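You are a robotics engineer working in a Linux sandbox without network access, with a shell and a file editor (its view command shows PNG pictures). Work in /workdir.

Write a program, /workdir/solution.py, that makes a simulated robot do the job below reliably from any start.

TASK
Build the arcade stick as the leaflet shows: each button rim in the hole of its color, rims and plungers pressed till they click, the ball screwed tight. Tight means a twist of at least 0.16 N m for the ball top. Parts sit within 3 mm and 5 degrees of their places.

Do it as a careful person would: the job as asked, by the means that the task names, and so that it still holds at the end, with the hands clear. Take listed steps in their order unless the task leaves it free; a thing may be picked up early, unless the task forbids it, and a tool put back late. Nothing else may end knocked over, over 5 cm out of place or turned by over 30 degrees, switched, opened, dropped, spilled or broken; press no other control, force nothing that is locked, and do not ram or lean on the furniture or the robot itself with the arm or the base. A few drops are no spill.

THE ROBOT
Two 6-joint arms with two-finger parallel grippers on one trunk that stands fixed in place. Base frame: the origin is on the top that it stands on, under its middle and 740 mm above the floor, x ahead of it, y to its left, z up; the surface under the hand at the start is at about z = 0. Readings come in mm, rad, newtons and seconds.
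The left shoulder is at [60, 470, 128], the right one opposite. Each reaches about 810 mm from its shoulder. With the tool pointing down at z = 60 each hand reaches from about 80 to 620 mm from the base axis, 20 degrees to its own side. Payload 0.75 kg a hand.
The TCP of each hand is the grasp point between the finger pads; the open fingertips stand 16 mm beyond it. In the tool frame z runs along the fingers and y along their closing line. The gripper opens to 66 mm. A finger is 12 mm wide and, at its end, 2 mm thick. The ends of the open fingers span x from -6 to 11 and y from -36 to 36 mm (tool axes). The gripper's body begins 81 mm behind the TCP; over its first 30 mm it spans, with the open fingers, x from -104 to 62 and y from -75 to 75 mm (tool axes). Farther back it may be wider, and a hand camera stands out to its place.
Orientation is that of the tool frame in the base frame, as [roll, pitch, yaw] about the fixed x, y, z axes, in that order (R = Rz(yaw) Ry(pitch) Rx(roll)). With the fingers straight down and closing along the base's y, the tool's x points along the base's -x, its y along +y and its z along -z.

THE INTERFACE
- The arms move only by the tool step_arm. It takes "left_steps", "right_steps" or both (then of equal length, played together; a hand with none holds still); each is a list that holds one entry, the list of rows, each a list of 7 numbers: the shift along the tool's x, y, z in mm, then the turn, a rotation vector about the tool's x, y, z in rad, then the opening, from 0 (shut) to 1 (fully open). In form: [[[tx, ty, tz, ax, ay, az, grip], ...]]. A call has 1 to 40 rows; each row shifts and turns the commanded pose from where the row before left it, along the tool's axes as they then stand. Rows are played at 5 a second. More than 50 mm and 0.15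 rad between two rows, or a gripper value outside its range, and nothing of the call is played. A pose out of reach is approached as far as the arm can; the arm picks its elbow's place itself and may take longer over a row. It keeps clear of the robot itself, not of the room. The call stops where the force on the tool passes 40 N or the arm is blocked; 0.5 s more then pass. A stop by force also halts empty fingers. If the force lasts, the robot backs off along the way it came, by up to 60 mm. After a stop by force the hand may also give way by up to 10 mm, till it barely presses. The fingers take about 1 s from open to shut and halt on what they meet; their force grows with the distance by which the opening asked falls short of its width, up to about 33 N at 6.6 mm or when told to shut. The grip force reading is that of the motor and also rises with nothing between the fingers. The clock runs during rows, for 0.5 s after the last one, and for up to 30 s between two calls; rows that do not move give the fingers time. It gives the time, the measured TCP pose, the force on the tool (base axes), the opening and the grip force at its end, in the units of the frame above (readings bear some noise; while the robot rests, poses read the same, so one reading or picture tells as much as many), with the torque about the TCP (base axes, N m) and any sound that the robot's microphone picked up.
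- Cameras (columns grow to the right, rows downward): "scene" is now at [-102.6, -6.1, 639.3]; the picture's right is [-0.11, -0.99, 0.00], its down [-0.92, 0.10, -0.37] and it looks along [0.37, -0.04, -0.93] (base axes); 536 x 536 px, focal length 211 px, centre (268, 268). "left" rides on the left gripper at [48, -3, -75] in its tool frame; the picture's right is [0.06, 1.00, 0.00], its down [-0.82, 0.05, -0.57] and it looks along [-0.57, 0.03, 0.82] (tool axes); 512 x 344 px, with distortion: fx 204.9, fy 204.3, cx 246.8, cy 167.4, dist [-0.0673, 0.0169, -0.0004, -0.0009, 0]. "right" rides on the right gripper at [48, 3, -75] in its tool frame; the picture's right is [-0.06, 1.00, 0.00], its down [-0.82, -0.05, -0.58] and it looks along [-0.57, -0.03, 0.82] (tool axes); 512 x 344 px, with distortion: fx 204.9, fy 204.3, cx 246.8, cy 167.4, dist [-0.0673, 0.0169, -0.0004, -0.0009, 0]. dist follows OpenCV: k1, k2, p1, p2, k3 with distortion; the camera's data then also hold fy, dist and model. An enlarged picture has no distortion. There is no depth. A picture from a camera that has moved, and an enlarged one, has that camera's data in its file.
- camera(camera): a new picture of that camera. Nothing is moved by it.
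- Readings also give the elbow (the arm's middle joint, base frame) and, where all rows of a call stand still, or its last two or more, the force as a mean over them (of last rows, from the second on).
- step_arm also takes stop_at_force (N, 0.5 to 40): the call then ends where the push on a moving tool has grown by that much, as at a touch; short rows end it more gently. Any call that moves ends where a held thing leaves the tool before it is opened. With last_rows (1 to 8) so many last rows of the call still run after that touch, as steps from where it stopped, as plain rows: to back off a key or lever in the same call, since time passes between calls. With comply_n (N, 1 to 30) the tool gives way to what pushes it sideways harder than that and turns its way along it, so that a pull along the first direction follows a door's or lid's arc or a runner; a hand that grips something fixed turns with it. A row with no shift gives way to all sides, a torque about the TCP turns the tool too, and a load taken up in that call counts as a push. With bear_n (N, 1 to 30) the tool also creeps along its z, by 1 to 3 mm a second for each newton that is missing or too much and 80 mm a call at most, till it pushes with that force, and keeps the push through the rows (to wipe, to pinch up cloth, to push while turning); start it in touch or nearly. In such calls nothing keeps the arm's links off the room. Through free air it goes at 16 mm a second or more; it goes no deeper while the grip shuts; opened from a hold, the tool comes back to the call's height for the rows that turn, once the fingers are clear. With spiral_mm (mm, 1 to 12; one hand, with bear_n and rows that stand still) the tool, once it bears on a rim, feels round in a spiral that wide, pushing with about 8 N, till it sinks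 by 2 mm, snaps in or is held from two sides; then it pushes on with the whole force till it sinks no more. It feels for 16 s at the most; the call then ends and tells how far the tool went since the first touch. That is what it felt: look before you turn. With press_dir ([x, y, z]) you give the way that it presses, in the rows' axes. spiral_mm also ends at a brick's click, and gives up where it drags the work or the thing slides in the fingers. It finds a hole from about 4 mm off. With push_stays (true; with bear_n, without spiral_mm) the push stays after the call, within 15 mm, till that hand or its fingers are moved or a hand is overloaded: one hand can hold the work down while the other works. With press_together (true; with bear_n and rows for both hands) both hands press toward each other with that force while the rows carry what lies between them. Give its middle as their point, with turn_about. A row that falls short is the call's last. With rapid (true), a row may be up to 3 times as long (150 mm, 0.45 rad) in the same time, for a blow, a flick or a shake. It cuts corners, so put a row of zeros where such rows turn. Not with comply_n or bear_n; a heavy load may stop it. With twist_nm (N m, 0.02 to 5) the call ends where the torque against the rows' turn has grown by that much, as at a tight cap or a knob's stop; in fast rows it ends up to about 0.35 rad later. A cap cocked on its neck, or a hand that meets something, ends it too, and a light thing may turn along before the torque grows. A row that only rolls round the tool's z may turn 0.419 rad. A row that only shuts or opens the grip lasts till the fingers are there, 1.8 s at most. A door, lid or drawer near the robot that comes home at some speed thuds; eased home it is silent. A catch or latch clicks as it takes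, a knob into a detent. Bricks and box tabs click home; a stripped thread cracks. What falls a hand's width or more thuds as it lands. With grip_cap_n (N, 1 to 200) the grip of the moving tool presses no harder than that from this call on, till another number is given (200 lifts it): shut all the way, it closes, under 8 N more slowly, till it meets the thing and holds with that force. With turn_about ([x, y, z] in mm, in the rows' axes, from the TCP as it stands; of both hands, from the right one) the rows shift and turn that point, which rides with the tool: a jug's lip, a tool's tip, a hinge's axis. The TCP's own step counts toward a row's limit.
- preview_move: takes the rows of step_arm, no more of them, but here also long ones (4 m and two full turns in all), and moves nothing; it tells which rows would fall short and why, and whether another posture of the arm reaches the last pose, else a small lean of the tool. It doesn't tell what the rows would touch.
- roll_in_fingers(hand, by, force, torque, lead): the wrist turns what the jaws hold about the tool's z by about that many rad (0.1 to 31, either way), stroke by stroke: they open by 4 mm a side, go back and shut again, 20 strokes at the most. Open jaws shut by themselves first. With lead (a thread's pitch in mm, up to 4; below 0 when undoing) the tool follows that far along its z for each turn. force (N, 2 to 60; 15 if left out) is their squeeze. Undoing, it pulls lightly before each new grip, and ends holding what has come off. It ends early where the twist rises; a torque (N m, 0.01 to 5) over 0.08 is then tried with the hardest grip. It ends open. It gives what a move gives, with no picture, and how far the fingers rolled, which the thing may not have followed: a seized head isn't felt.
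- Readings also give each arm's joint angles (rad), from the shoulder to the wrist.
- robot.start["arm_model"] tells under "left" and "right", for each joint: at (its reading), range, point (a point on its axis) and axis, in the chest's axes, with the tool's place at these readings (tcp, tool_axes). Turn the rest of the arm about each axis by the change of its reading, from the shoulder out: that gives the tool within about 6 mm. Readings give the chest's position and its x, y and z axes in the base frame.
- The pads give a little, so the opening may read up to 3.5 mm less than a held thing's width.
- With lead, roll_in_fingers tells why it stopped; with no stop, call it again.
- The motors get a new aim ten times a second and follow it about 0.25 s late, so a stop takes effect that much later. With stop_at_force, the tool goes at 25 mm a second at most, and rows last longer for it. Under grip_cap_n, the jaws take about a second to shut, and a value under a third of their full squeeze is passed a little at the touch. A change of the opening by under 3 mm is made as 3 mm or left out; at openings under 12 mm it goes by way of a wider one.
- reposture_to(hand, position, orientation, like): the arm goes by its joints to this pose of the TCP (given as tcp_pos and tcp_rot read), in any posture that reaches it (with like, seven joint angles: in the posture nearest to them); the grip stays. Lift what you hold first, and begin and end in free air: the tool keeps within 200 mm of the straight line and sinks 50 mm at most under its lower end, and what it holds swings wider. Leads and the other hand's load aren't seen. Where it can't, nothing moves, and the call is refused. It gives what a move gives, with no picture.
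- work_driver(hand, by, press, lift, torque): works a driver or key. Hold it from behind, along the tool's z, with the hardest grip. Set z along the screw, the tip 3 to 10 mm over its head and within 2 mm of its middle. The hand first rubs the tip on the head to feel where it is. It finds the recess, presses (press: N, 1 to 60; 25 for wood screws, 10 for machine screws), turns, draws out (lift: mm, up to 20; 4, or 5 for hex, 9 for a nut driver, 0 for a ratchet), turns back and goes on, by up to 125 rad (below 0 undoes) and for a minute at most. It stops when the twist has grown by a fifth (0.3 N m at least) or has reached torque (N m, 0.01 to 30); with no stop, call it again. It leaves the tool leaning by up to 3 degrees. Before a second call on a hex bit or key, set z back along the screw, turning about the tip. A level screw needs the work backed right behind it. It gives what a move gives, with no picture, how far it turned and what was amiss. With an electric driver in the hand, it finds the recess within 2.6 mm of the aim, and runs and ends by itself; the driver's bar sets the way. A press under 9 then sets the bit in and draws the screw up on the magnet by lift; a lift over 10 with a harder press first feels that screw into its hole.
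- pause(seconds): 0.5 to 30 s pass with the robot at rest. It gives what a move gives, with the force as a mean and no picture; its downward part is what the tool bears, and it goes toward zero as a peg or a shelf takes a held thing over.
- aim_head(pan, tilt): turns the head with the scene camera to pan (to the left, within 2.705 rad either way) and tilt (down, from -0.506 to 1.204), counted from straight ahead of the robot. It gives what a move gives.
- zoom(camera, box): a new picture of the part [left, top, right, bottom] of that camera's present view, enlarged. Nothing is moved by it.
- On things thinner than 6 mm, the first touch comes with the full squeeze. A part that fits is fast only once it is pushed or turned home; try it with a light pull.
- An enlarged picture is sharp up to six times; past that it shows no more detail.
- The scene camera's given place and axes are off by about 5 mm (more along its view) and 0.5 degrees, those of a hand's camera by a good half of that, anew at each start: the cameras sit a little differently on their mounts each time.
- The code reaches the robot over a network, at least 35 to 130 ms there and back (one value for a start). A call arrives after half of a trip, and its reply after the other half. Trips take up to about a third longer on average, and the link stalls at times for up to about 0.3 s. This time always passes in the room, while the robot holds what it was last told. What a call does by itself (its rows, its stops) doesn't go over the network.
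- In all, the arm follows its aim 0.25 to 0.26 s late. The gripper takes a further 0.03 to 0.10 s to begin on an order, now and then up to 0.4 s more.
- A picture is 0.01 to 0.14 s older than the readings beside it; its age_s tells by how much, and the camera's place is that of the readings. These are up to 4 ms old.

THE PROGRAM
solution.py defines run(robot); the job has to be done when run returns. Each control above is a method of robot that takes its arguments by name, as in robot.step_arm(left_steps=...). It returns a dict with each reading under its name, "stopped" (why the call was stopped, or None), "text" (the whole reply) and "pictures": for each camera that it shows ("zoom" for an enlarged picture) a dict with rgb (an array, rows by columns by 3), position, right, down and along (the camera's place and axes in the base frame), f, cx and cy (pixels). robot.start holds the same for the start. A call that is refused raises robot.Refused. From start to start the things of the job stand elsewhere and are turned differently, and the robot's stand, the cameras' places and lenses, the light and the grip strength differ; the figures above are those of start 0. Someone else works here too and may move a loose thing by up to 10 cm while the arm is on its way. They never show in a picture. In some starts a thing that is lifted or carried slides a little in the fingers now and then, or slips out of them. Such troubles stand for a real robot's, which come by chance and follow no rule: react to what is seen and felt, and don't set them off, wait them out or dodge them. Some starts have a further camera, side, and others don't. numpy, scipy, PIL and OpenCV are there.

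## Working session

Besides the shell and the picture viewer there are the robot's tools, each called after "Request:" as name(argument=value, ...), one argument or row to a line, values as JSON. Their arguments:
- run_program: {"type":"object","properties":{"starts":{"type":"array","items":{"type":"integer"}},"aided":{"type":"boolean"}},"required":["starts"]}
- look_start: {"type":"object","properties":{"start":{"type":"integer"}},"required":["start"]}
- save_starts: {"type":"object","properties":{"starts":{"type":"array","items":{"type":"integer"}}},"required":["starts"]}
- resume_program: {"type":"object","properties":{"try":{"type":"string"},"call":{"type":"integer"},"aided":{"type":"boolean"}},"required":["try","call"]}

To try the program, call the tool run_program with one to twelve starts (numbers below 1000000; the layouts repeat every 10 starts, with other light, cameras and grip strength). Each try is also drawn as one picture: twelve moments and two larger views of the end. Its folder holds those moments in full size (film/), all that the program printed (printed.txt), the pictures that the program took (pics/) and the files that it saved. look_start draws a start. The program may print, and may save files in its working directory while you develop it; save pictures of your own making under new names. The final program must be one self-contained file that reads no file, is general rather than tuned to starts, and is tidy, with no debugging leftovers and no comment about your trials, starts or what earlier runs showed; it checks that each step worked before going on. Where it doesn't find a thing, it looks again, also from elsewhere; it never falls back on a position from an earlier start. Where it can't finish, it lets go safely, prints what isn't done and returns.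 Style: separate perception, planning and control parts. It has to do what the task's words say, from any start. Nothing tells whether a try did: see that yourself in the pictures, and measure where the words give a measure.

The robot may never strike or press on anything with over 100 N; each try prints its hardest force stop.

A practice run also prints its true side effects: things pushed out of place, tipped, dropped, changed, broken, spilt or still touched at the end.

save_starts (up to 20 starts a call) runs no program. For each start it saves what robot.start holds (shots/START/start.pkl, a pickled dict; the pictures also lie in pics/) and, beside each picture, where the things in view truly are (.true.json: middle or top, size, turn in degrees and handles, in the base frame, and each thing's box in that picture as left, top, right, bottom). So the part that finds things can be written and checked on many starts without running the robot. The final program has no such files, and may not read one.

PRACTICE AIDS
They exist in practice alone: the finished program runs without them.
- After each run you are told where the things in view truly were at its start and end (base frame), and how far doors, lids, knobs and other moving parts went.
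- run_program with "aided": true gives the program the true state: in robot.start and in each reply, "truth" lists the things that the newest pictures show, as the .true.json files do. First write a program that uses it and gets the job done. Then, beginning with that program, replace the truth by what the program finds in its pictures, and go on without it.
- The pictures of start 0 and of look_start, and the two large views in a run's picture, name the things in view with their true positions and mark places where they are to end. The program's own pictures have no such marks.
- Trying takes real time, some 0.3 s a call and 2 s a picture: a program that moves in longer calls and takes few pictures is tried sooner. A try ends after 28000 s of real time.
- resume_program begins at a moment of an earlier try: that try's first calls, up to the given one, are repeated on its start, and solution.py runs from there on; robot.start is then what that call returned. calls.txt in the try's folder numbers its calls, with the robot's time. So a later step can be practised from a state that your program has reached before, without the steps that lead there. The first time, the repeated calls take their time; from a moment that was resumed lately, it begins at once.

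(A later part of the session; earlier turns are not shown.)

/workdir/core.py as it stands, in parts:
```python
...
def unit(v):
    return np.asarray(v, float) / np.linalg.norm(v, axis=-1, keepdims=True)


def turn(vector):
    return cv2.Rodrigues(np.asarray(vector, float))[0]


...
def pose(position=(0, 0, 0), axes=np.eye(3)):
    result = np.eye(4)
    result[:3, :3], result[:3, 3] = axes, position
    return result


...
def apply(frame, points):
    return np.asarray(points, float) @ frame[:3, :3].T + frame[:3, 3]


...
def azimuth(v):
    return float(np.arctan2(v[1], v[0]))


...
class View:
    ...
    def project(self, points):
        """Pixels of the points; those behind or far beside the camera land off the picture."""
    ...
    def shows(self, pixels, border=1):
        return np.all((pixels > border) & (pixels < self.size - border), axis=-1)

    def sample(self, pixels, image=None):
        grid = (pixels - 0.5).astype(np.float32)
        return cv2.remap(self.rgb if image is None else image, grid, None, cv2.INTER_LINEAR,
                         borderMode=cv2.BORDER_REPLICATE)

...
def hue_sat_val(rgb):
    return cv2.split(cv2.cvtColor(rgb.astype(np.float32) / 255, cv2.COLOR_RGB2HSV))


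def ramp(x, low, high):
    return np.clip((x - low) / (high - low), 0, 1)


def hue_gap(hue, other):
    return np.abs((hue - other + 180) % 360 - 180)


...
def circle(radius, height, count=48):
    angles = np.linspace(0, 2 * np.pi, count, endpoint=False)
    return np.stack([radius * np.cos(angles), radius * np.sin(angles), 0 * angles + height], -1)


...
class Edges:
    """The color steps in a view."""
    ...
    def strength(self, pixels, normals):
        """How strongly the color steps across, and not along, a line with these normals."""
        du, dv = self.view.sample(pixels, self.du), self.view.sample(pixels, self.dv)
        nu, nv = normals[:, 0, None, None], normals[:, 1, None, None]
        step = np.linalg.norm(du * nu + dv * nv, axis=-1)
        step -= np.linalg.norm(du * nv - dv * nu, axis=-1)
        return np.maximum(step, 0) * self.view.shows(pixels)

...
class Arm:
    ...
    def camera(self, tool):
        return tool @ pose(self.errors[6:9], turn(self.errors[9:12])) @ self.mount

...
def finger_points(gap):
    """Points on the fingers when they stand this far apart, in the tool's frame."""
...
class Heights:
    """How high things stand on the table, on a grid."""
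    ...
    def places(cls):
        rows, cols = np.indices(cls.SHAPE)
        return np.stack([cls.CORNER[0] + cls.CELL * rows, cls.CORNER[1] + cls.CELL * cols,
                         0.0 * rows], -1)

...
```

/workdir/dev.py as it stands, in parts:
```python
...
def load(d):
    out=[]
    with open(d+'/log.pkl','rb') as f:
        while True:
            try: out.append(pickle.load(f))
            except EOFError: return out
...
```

View /workdir/a.png

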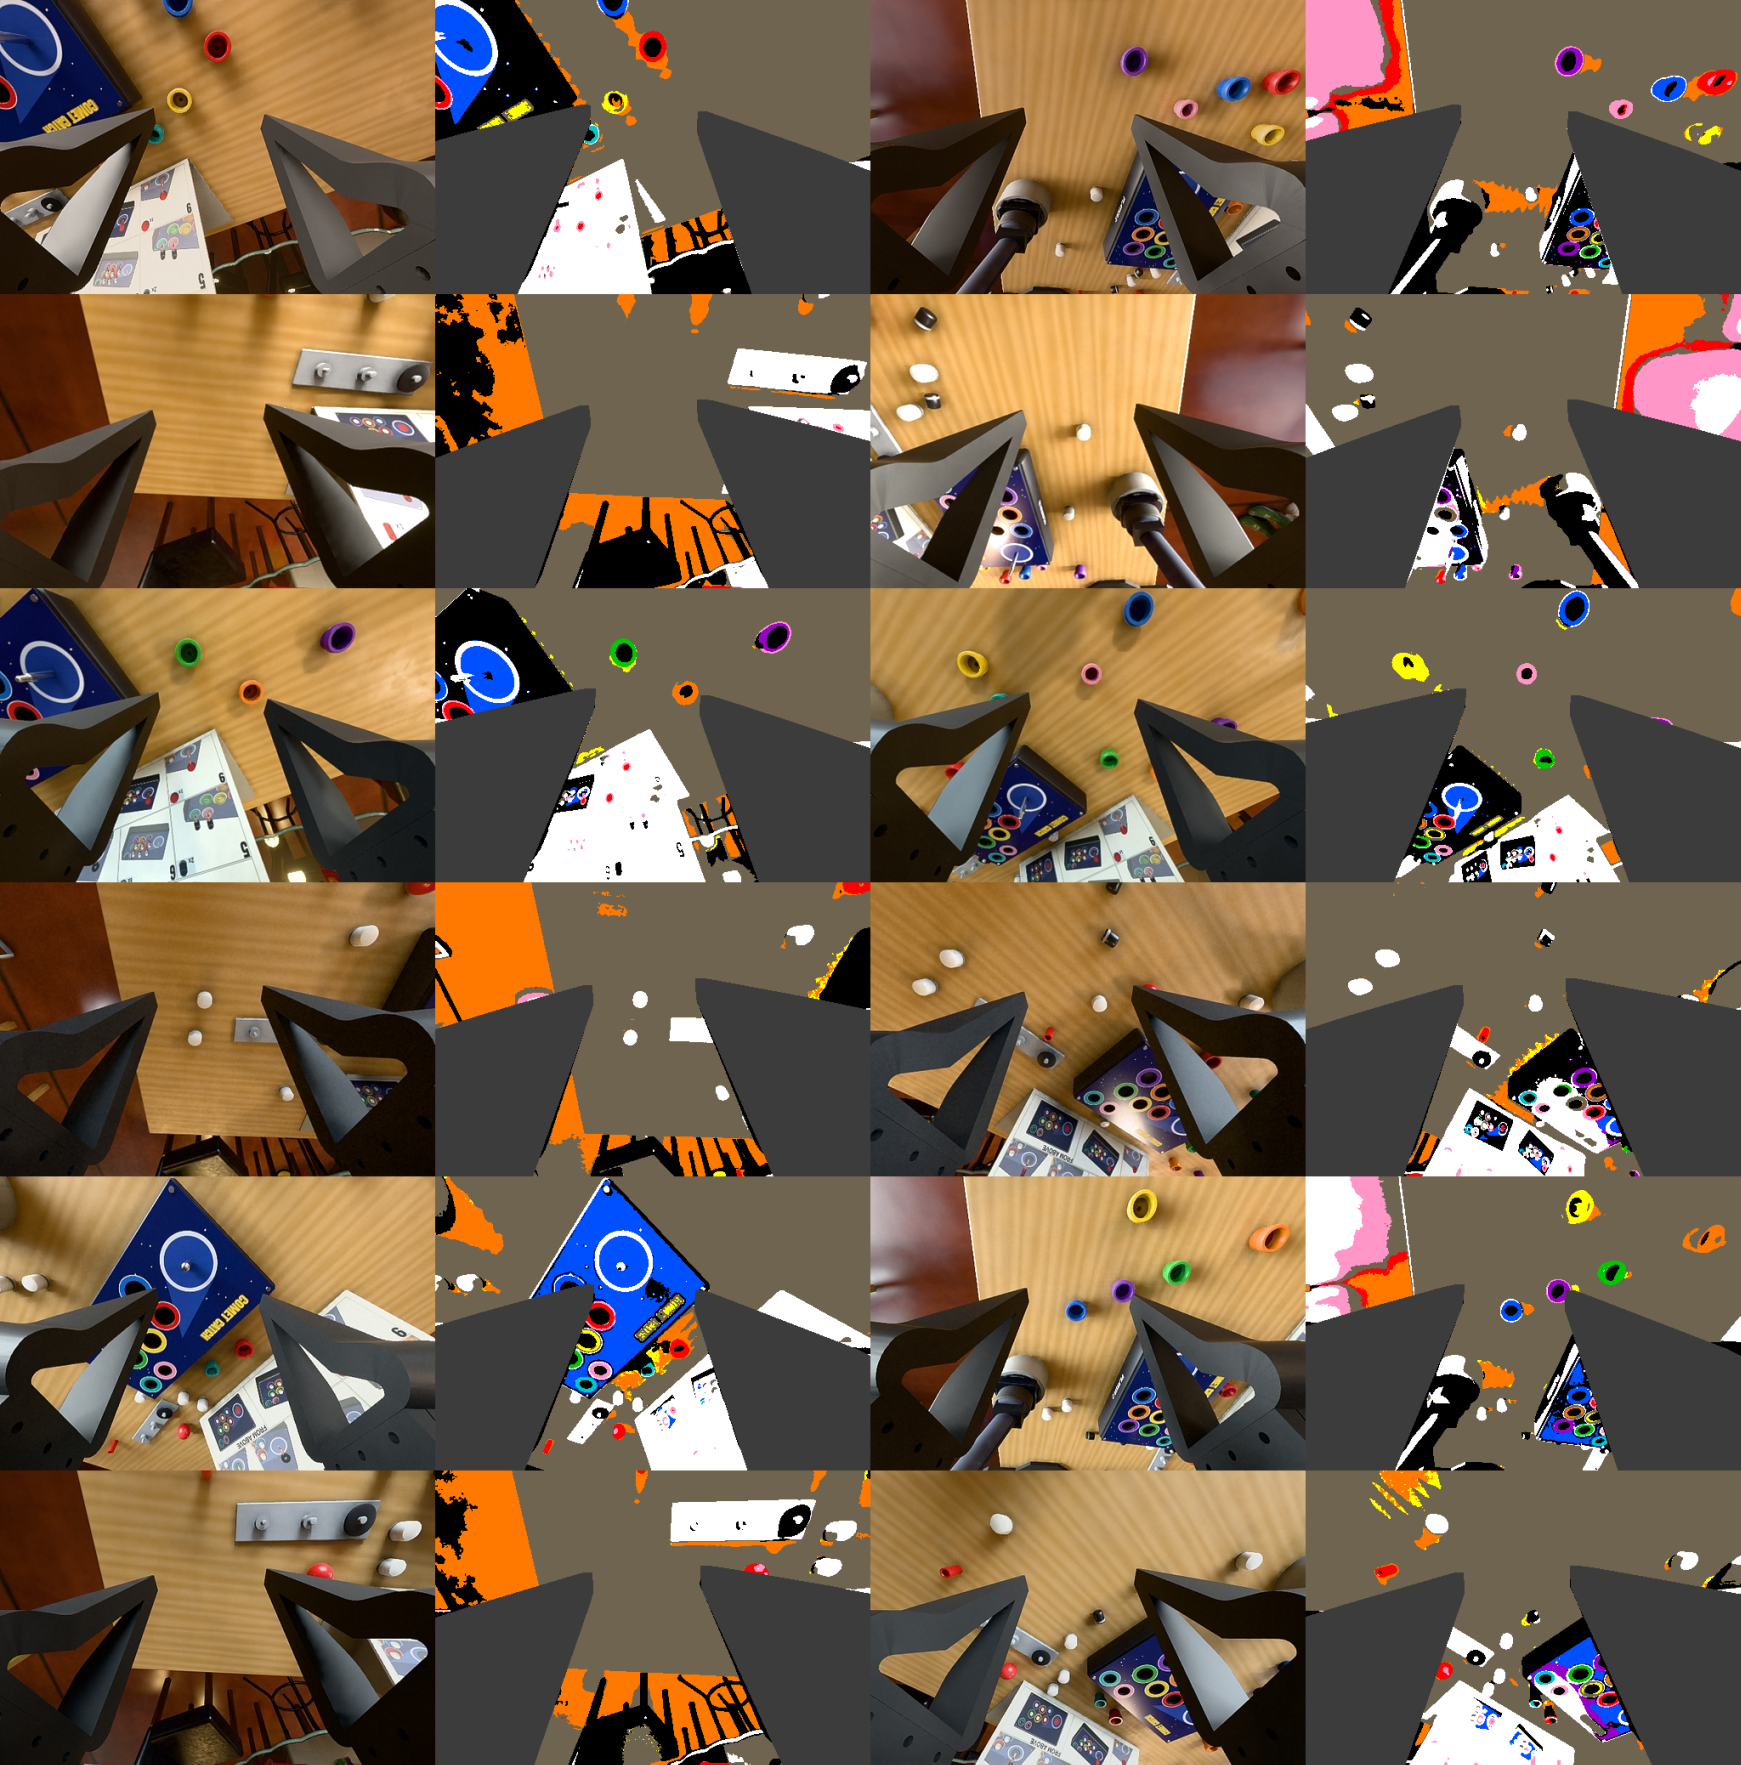

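```bash
cd /workdir && cat > t_lab.py <<'E'
from core import *
import pickle,sys
np.set_printoptions(suppress=True,precision=2,linewidth=200)
def fmask(v):
    m=np.zeros(v.rgb.shape[:2],np.uint8); P=finger_points(v.gap)
    for s in (-1,1):
        px=v.project(apply(v.tool,P[P[:,1]*s>0])); cv2.fillConvexPoly(m,cv2.convexHull(px.astype(np.int32)),1)
    return cv2.dilate(m,np.ones((7,7)))>0
PROTO={"teal": (174,.75), "pink": (342,.42), "green": (116,.7), "yellow": (49,.87), "red": (2,.85), "purple": (277,.68),
        "orange": (26,.9), "blue": (216,.78),'white':(40,.05)}
def chroma(h,s): return s*np.exp(1j*np.radians(h))
def label(v):
    h,s,val=hue_sat_val(cv2.GaussianBlur(v.rgb,(0,0),0.7)); c=chroma(h,s); m=fmask(v)
    ok=~m&(val>0.25)&(hue_gap(h,36)<14)&(s>.25)
    t=np.median(c.real[ok])+1j*np.median(c.imag[ok]); tv=np.median(val[ok])
    P=[chroma(*p) for p in PROTO.values()]
    shade=t*(1+0.7*ramp(val/tv,1,0.4))
    D=np.stack([abs(c-p) for p in P]+[np.minimum(abs(c-t),abs(c-shade))]); L=D.argmin(0)
    L[(val<0.3*tv)|((val<0.5*tv)&(L==8))]=10; L[m]=11
    return L
col=np.array([(0,200,200),(255,150,200),(0,200,0),(255,255,0),(255,0,0),(150,0,200),(255,120,0),(0,80,255),(255,255,255),(110,100,80),(0,0,0),(60,60,60)],np.uint8)
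if __name__=='__main__':
  ims=[]
  P=Heights.places()[100:475,50:750]
  for s in (20,21,22,23,25,6,27,28,29):
    V=[v for v in pickle.load(open(f'runs/012_start{s}/views.pkl','rb')) if v.gap>30]
    bare=np.zeros(P.shape[:2]); seen=bare.copy()
    for v in V:
        v.rgb=v.rgb.astype(np.float32); L=label(v); px=v.project(P); ok=v.shows(px)&(np.linalg.norm(P-v.camera[:3,3],axis=-1)<450)
        bare+=ok*(v.sample(px,(L==9).astype(np.float32))>.9); seen+=ok*(v.sample(px,(L!=11).astype(np.float32))>.9)
    ims.append(np.dstack([(seen>0)*120,(bare>0)*(130+np.minimum(bare,3)*40),(bare>0)*200])[::-1,::-1].astype(np.uint8))
  cv2.imwrite('a.png',cv2.resize(np.vstack([np.hstack(ims[i:i+3]) for i in range(0,9,3)]),None,fx=.8,fy=.8,interpolation=cv2.INTER_AREA))
E
python3 t_lab.py
```

```text
(no output)
```

View /workdir/a.png

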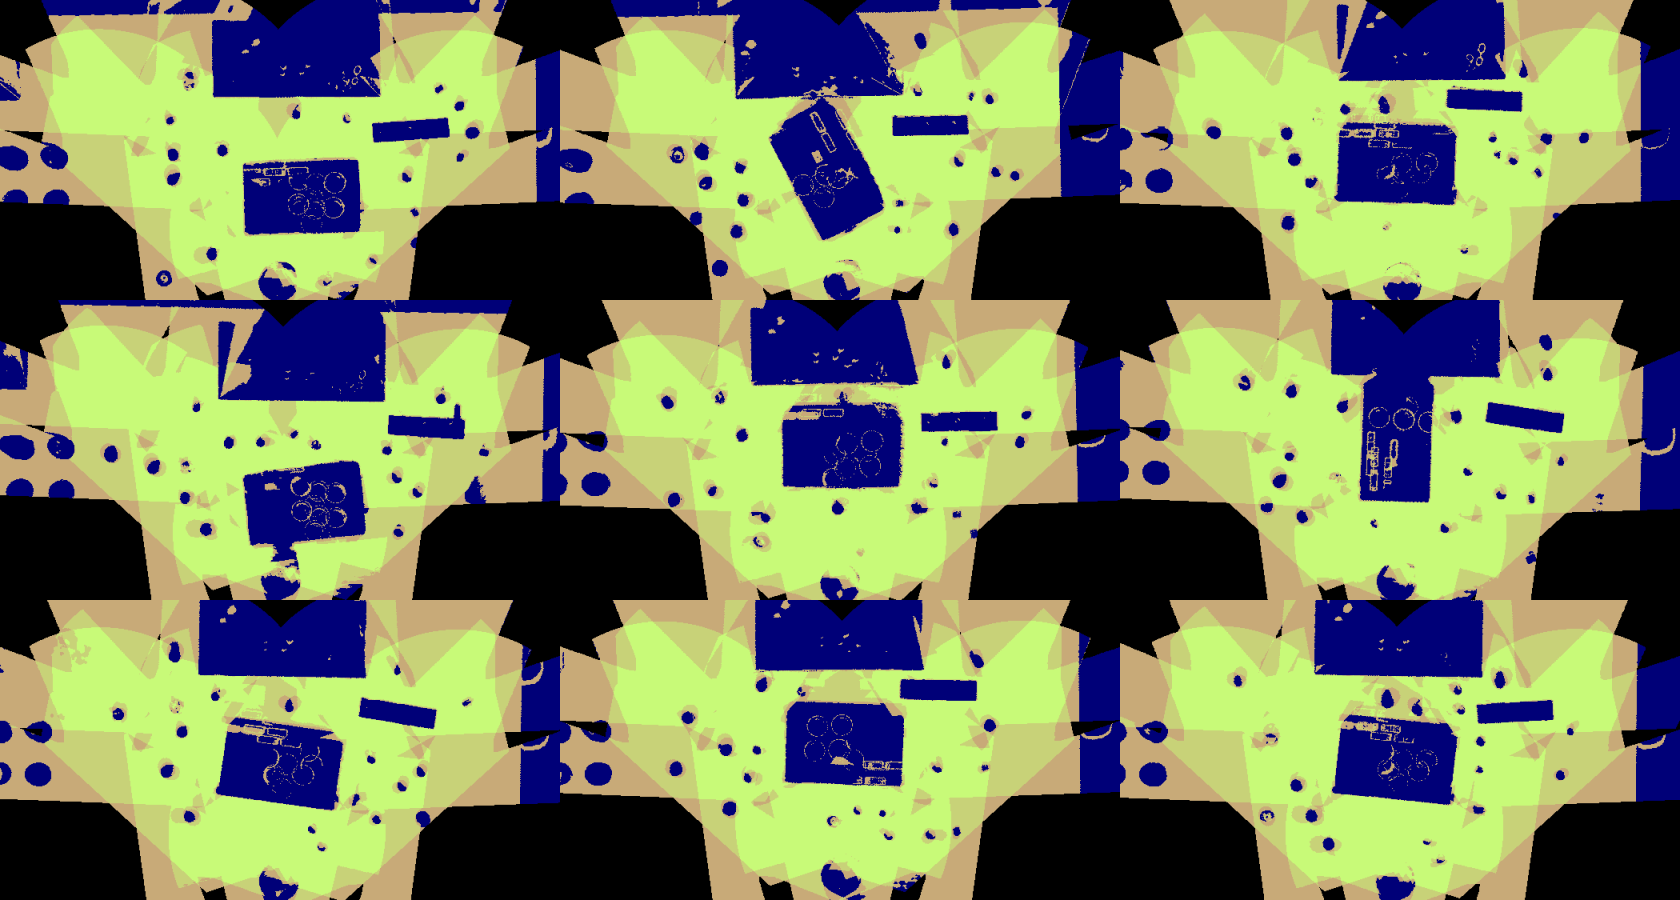

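```bash
cd /workdir && cat > t_leaf.py <<'E'
from t_lab import *
def find_leaflet(bare,case):
    best=(-np.inf,None)
    img=bare.astype(np.float32)
    for yaw in np.radians(np.arange(-40,41,1.0)):
        k=np.indices((301,301)).transpose(1,2,0)*2.0-300
        x,y=np.moveaxis(k@turn(UP*yaw)[:2,:2],-1,0)
        inside=(x>0)&(x<60)&(abs(y)<210); rim=(x>-20)&(x<60)&(abs(y)<230)&~inside
        s=cv2.filter2D(img,-1,(rim/rim.sum()-inside/inside.sum()).astype(np.float32))
        r,c=np.unravel_index(np.argmax(s),s.shape)
        if s[r,c]>best[0]: best=(s[r,c],pose([*(Heights.CORNER+2*np.array([r,c])),0],turn(UP*yaw)))
    return best
import time
P=Heights.places(); ims=[]
for s in (20,21,22,23,25,6,27,28,29):
    V=[v for v in pickle.load(open(f'runs/012_start{s}/views.pkl','rb')) if v.gap>30]
    bare=np.zeros(P.shape[:2],bool)
    for v in V:
        v.rgb=v.rgb.astype(np.float32); L=label(v); px=v.project(P); ok=v.shows(px)&(np.linalg.norm(P-v.camera[:3,3],axis=-1)<450)
        bare|=ok&(v.sample(px,(L==9).astype(np.float32))>.9)
    t=time.time(); sc,F=find_leaflet(bare,None); print(s,sc,F[:3,3],np.degrees(azimuth(F[:3,0])),time.time()-t)
    if s in (20,23,6):
      for k in (2,3,10):
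        v=V[k]; im=np.ascontiguousarray(v.rgb.astype(np.uint8)[:,:,::-1])
        for y in (-210,210):
            for a,b in (((0,y,0),(132,y,266)),((264,y,0),(132,y,266)),((0,y,0),(264,y,0)),((0,y,0),(0,0,0))):
                px=v.project(apply(F,np.linspace(a,b,40)))
                for u in px[v.shows(px)]: cv2.circle(im,(int(u[0]),int(u[1])),1,(0,255,0),-1)
        ims.append(im)
cv2.imwrite('a.png',np.vstack([np.hstack(ims[i:i+3]) for i in range(0,9,3)]))
E
python3 t_leaf.py
```

```text
20 0.94109446 [456. -42.   0.] 0.0 1.1470227241516113
21 0.80369055 [456.  50.   0.] 1.0 1.170583724975586
22 0.9058102 [498. -56.   0.] 1.0 1.109992265701294
23 0.88717765 [446. -56.   0.] 0.0 1.0932958126068115
25 0.91083086 [486.  12.   0.] 0.0 1.048151969909668
6 0.7147528 [508. -38.   0.] -1.0 1.090653896331787
27 0.97658265 [508.  -6.   0.] -1.0 1.1513032913208008
28 0.9560542 [522.   2.   0.] 0.0 1.1395654678344727
29 0.9703128 [508.   4.   0.] -1.0 1.1377568244934082
```

View /workdir/a.png

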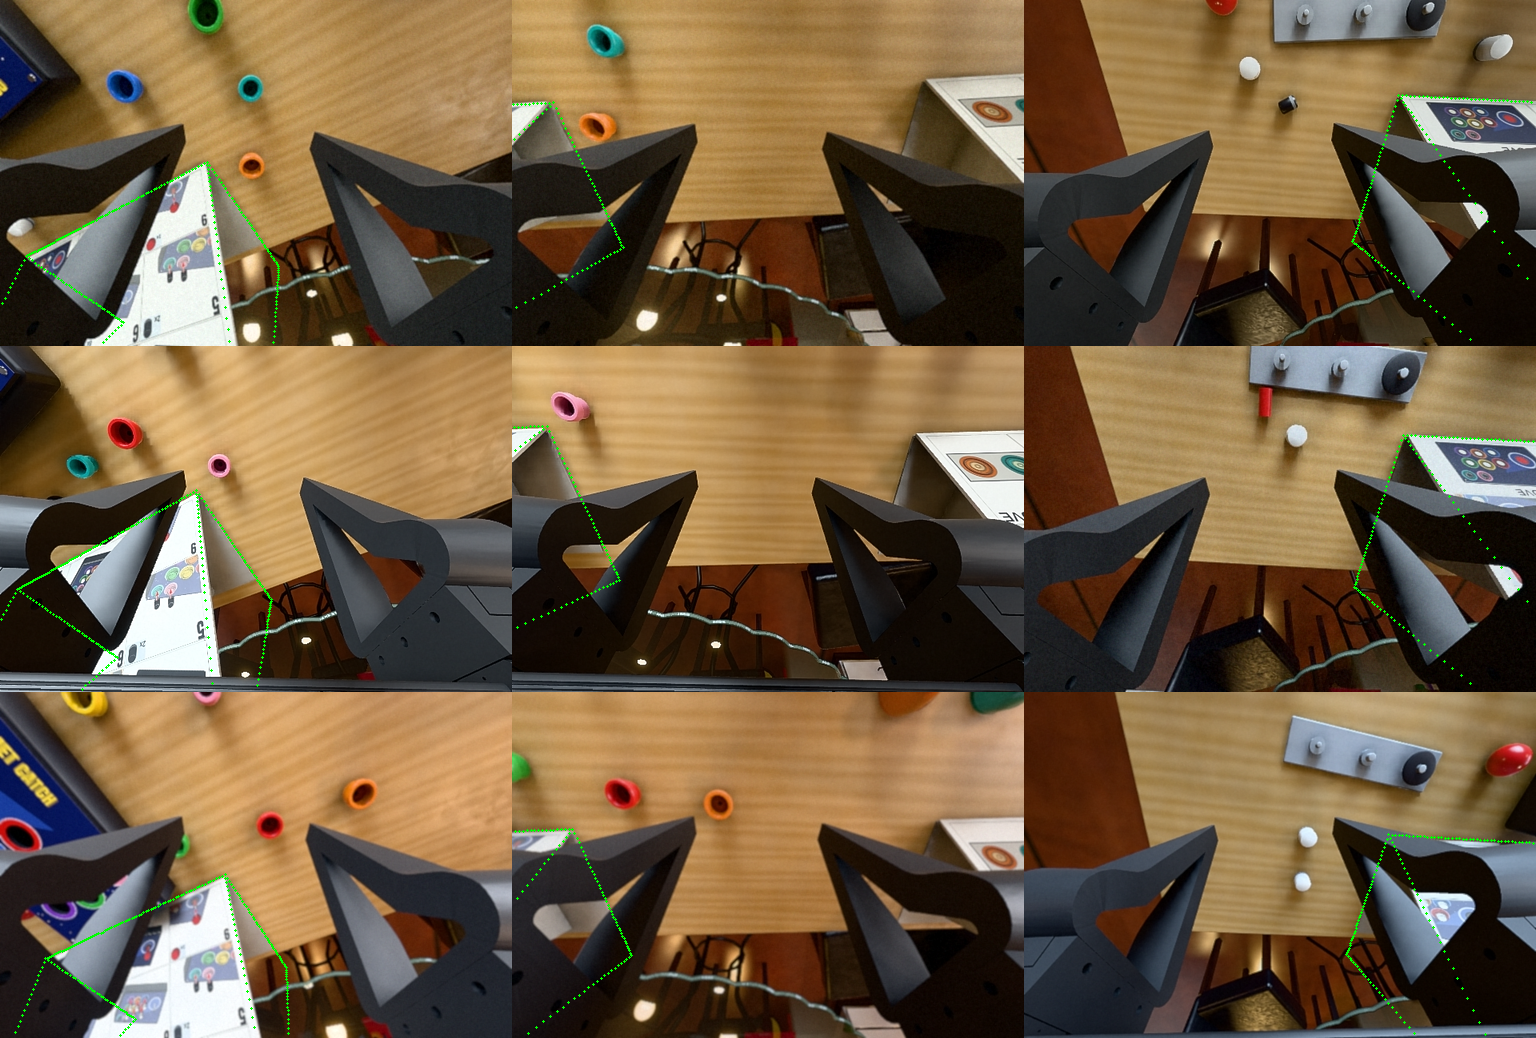

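```bash
cd /workdir && cat > t_leaf2.py <<'E'
from t_lab import *
for s,(x0,y0,yw) in {20:(456,-42,0),23:(446,-56,0),27:(508,-6,-1),25:(486,12,0)}.items():
    V=[v for v in pickle.load(open(f'runs/012_start{s}/views.pkl','rb')) if v.gap>30]
    E=[]
    for v in V:
        v.rgb=v.rgb.astype(np.float32); E.append((v,Edges(v,1.2),(~fmask(v)).astype(np.float32)))
    F=pose([x0,y0,0],turn(UP*np.radians(yw)))
    for y in (-210,210):
      res=[]
      for lean in np.arange(10,36,1.5):
       for dx in (-6,-3,0,3,6):
        for dy in (-6,-3,0,3,6):
            z=np.linspace(5,200,40); P=apply(F,np.column_stack([dx+z*np.tan(np.radians(lean)),y+dy+0*z,z])); t=0
            for v,e,m in E:
                px=v.project(P); n=unit(np.gradient(px,axis=0)[:,::-1]*[1,-1]+1e-9)
                st=e.strength(px[:,None],n)[:,0]*v.sample(px[:,None],m)[:,0]; t+=np.sum(st/(st+6))
            res.append((t,lean,dx,dy))
      print(s,y,np.array(sorted(res)[::-1][:3]).ravel())
E
python3 t_leaf2.py
```

```text
20 -210 [93.35 28.    0.    0.   92.97 26.5   0.    0.   92.1  25.    3.    0.  ]
20 210 [92.15 29.5  -3.    0.   89.53 31.   -3.    0.   89.36 31.   -6.    0.  ]
23 -210 [83.07 28.   -3.    0.   81.75 28.   -3.    3.   81.25 29.5  -3.    0.  ]
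23 210 [105.56  28.     3.     3.   105.46  29.5    0.     3.   105.38  28.     0.     3.  ]
27 -210 [85.34 26.5   0.    0.   85.09 28.   -3.    0.   84.76 28.    0.    0.  ]
27 210 [81.33 29.5  -3.    0.   80.96 28.    0.    0.   80.1  28.   -3.    0.  ]
25 -210 [93.62 28.    3.    0.   93.06 29.5   0.    0.   92.08 26.5   3.    0.  ]
25 210 [85.59 28.   -6.    0.   85.57 26.5  -6.    0.   83.96 26.5  -3.    0.  ]
```

```bash
cd /workdir && cat t_multi.py | head -30; python3 - <<'E'
from core import *
import pickle
V=pickle.load(open('runs/011_start0/views.pkl','rb'))
print(type(V),len(V))
items=V if isinstance(V,list) else [(k,v) for k,l in V.items() for v in l]
print([type(x) for x in items[0]] if isinstance(items[0],tuple) else type(items[0]))
ims=[]
for it in items:
    v=[x for x in it if isinstance(x,View)][0] if isinstance(it,tuple) else it
    ims.append(cv2.resize(v.rgb.astype(np.uint8)[:,:,::-1],(256,172),interpolation=cv2.INTER_AREA))
while len(ims)%6: ims.append(ims[0]*0)
cv2.imwrite('a.png',np.vstack([np.hstack(ims[i:i+6]) for i in range(0,len(ims),6)]))
E
```

```text
from exp2 import *
V=pickle.load(open('runs/011_start0/views.pkl','rb')); case=pickle.load(open('runs/010_start0/state2.pkl','rb'))['case']
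W=np.array([-5,1,0]); Rr=(1,0)
def rimf(p): R,c,hf,r,cr,ch,b,H=p; return S(pieces=[[(R,hf),(R,H-c),(R-c,H)],[(r-cr,0),(r,ch),(r,hf)]],creases=[(b,H,T)])
def plf(p): r,cr,ch,tr,th,H,b0,b1=p; return S(pieces=[[(r-cr,0),(r,ch),(r,H-th),(r-tr,H)]],creases=[(r,b0,Rr),(r,b1,Rr),(r-tr,H,T)])
M=dict(big=(rimf,[17.5,1.2,16,14.4,2,3,13.5,24],(316,261,0)),small2=(rimf,[14.5,1.2,16,11.4,2,3,10.5,24],(401,266,0)),
 white=(plf,[11.9,1.2,2,1.2,2.2,22,2.5,6],(433,-456,0)),
 black=(plf,[9,2,2,1.5,2,22,2.5,5.5],None),
 sleeve=(lambda p:S(pieces=[[(p[0],0),(p[0],p[1])]],creases=[(p[2],p[1],T),(p[0],p[1],T)]),[7,28,5.5],(303,-456,0)),
 cover=(lambda p:S(pieces=[[(p[0],0),(p[0],p[1])]],creases=[(p[0],p[1],T)]),[18,3],(370,-267,13)),
 ball=(lambda p:S(pieces=[[(p[0]*np.sin(a),15-p[0]*np.cos(a)) for a in np.linspace(0.5,np.pi,30)]],creases=[]),[17],None),
 shaft=(lambda p:S(pieces=[[(p[0],2),(p[0],p[1]),(p[2],p[3])],[(p[2],p[3]),(p[2],p[4])]],creases=[]),[4.5,31,3,34,43],None),
 seated=(lambda p:S(pieces=[[(p[0],0),(p[0],p[1]-1.2),(p[0]-1.2,p[1])],[(p[2],p[1]),(p[2],p[3]-2),(p[2]-1.5,p[3])]],creases=[(p[2]-1.5,p[3],T)]),[16.7,8,11.7,15],None))
ims=[]
for k,(f,p,P) in M.items():
    vs=V[k] if k!='white' else [V['ball'][0]]+V['white'][:0]; p=np.array(p,float)
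    if k in('seated','shaft'):
        for v in vs:
            c2,n=fit_case(v.wide,case,2,0.005); print('   ',n,difference(c2,case)*DEG)
    if k=='black':
        v=vs[-1]; d=(cv2.GaussianBlur(v.rgb.max(2),(0,0),2)<45); d[230:]=0; px=np.array(np.nonzero(d)[::-1]).mean(1); mid=v.on_level([px],9)[0]
        best=max(((fit_edges(v,lambda F:outline(v,f(p),F),upright(mid-11*heading(a),heading(a)),np.diag([3,3,1,1e-4,1e-4,.2]),4)) for a in np.arange(0,6.28,.4)),key=lambda x:x[1]); F=best[0]
    elif k=='ball':
        v=vs[-1]; d=(v.rgb[...,0]>3*v.rgb[...,1]+20); px=np.array(np.nonzero(d)[::-1]).mean(1); F=upright(v.on_level([px],15)[0]-UP*15)
    elif k=='shaft': F=upright(apply(case,SHAFT))
    elif k=='seated': F=upright(apply(case,[*HOLES['blue'],0]))
    else: F=upright(W+P)
    if k not in('shaft','seated'):
        F,q=fit_edges(vs[-1],lambda F:outline(vs[-1],f(p),F),F,np.diag([5,5,1,1e-4,1e-4,1e-4]),6)
        if k!='black':
<class 'dict'> 10
[<class 'str'>, <class 'core.View'>]
```

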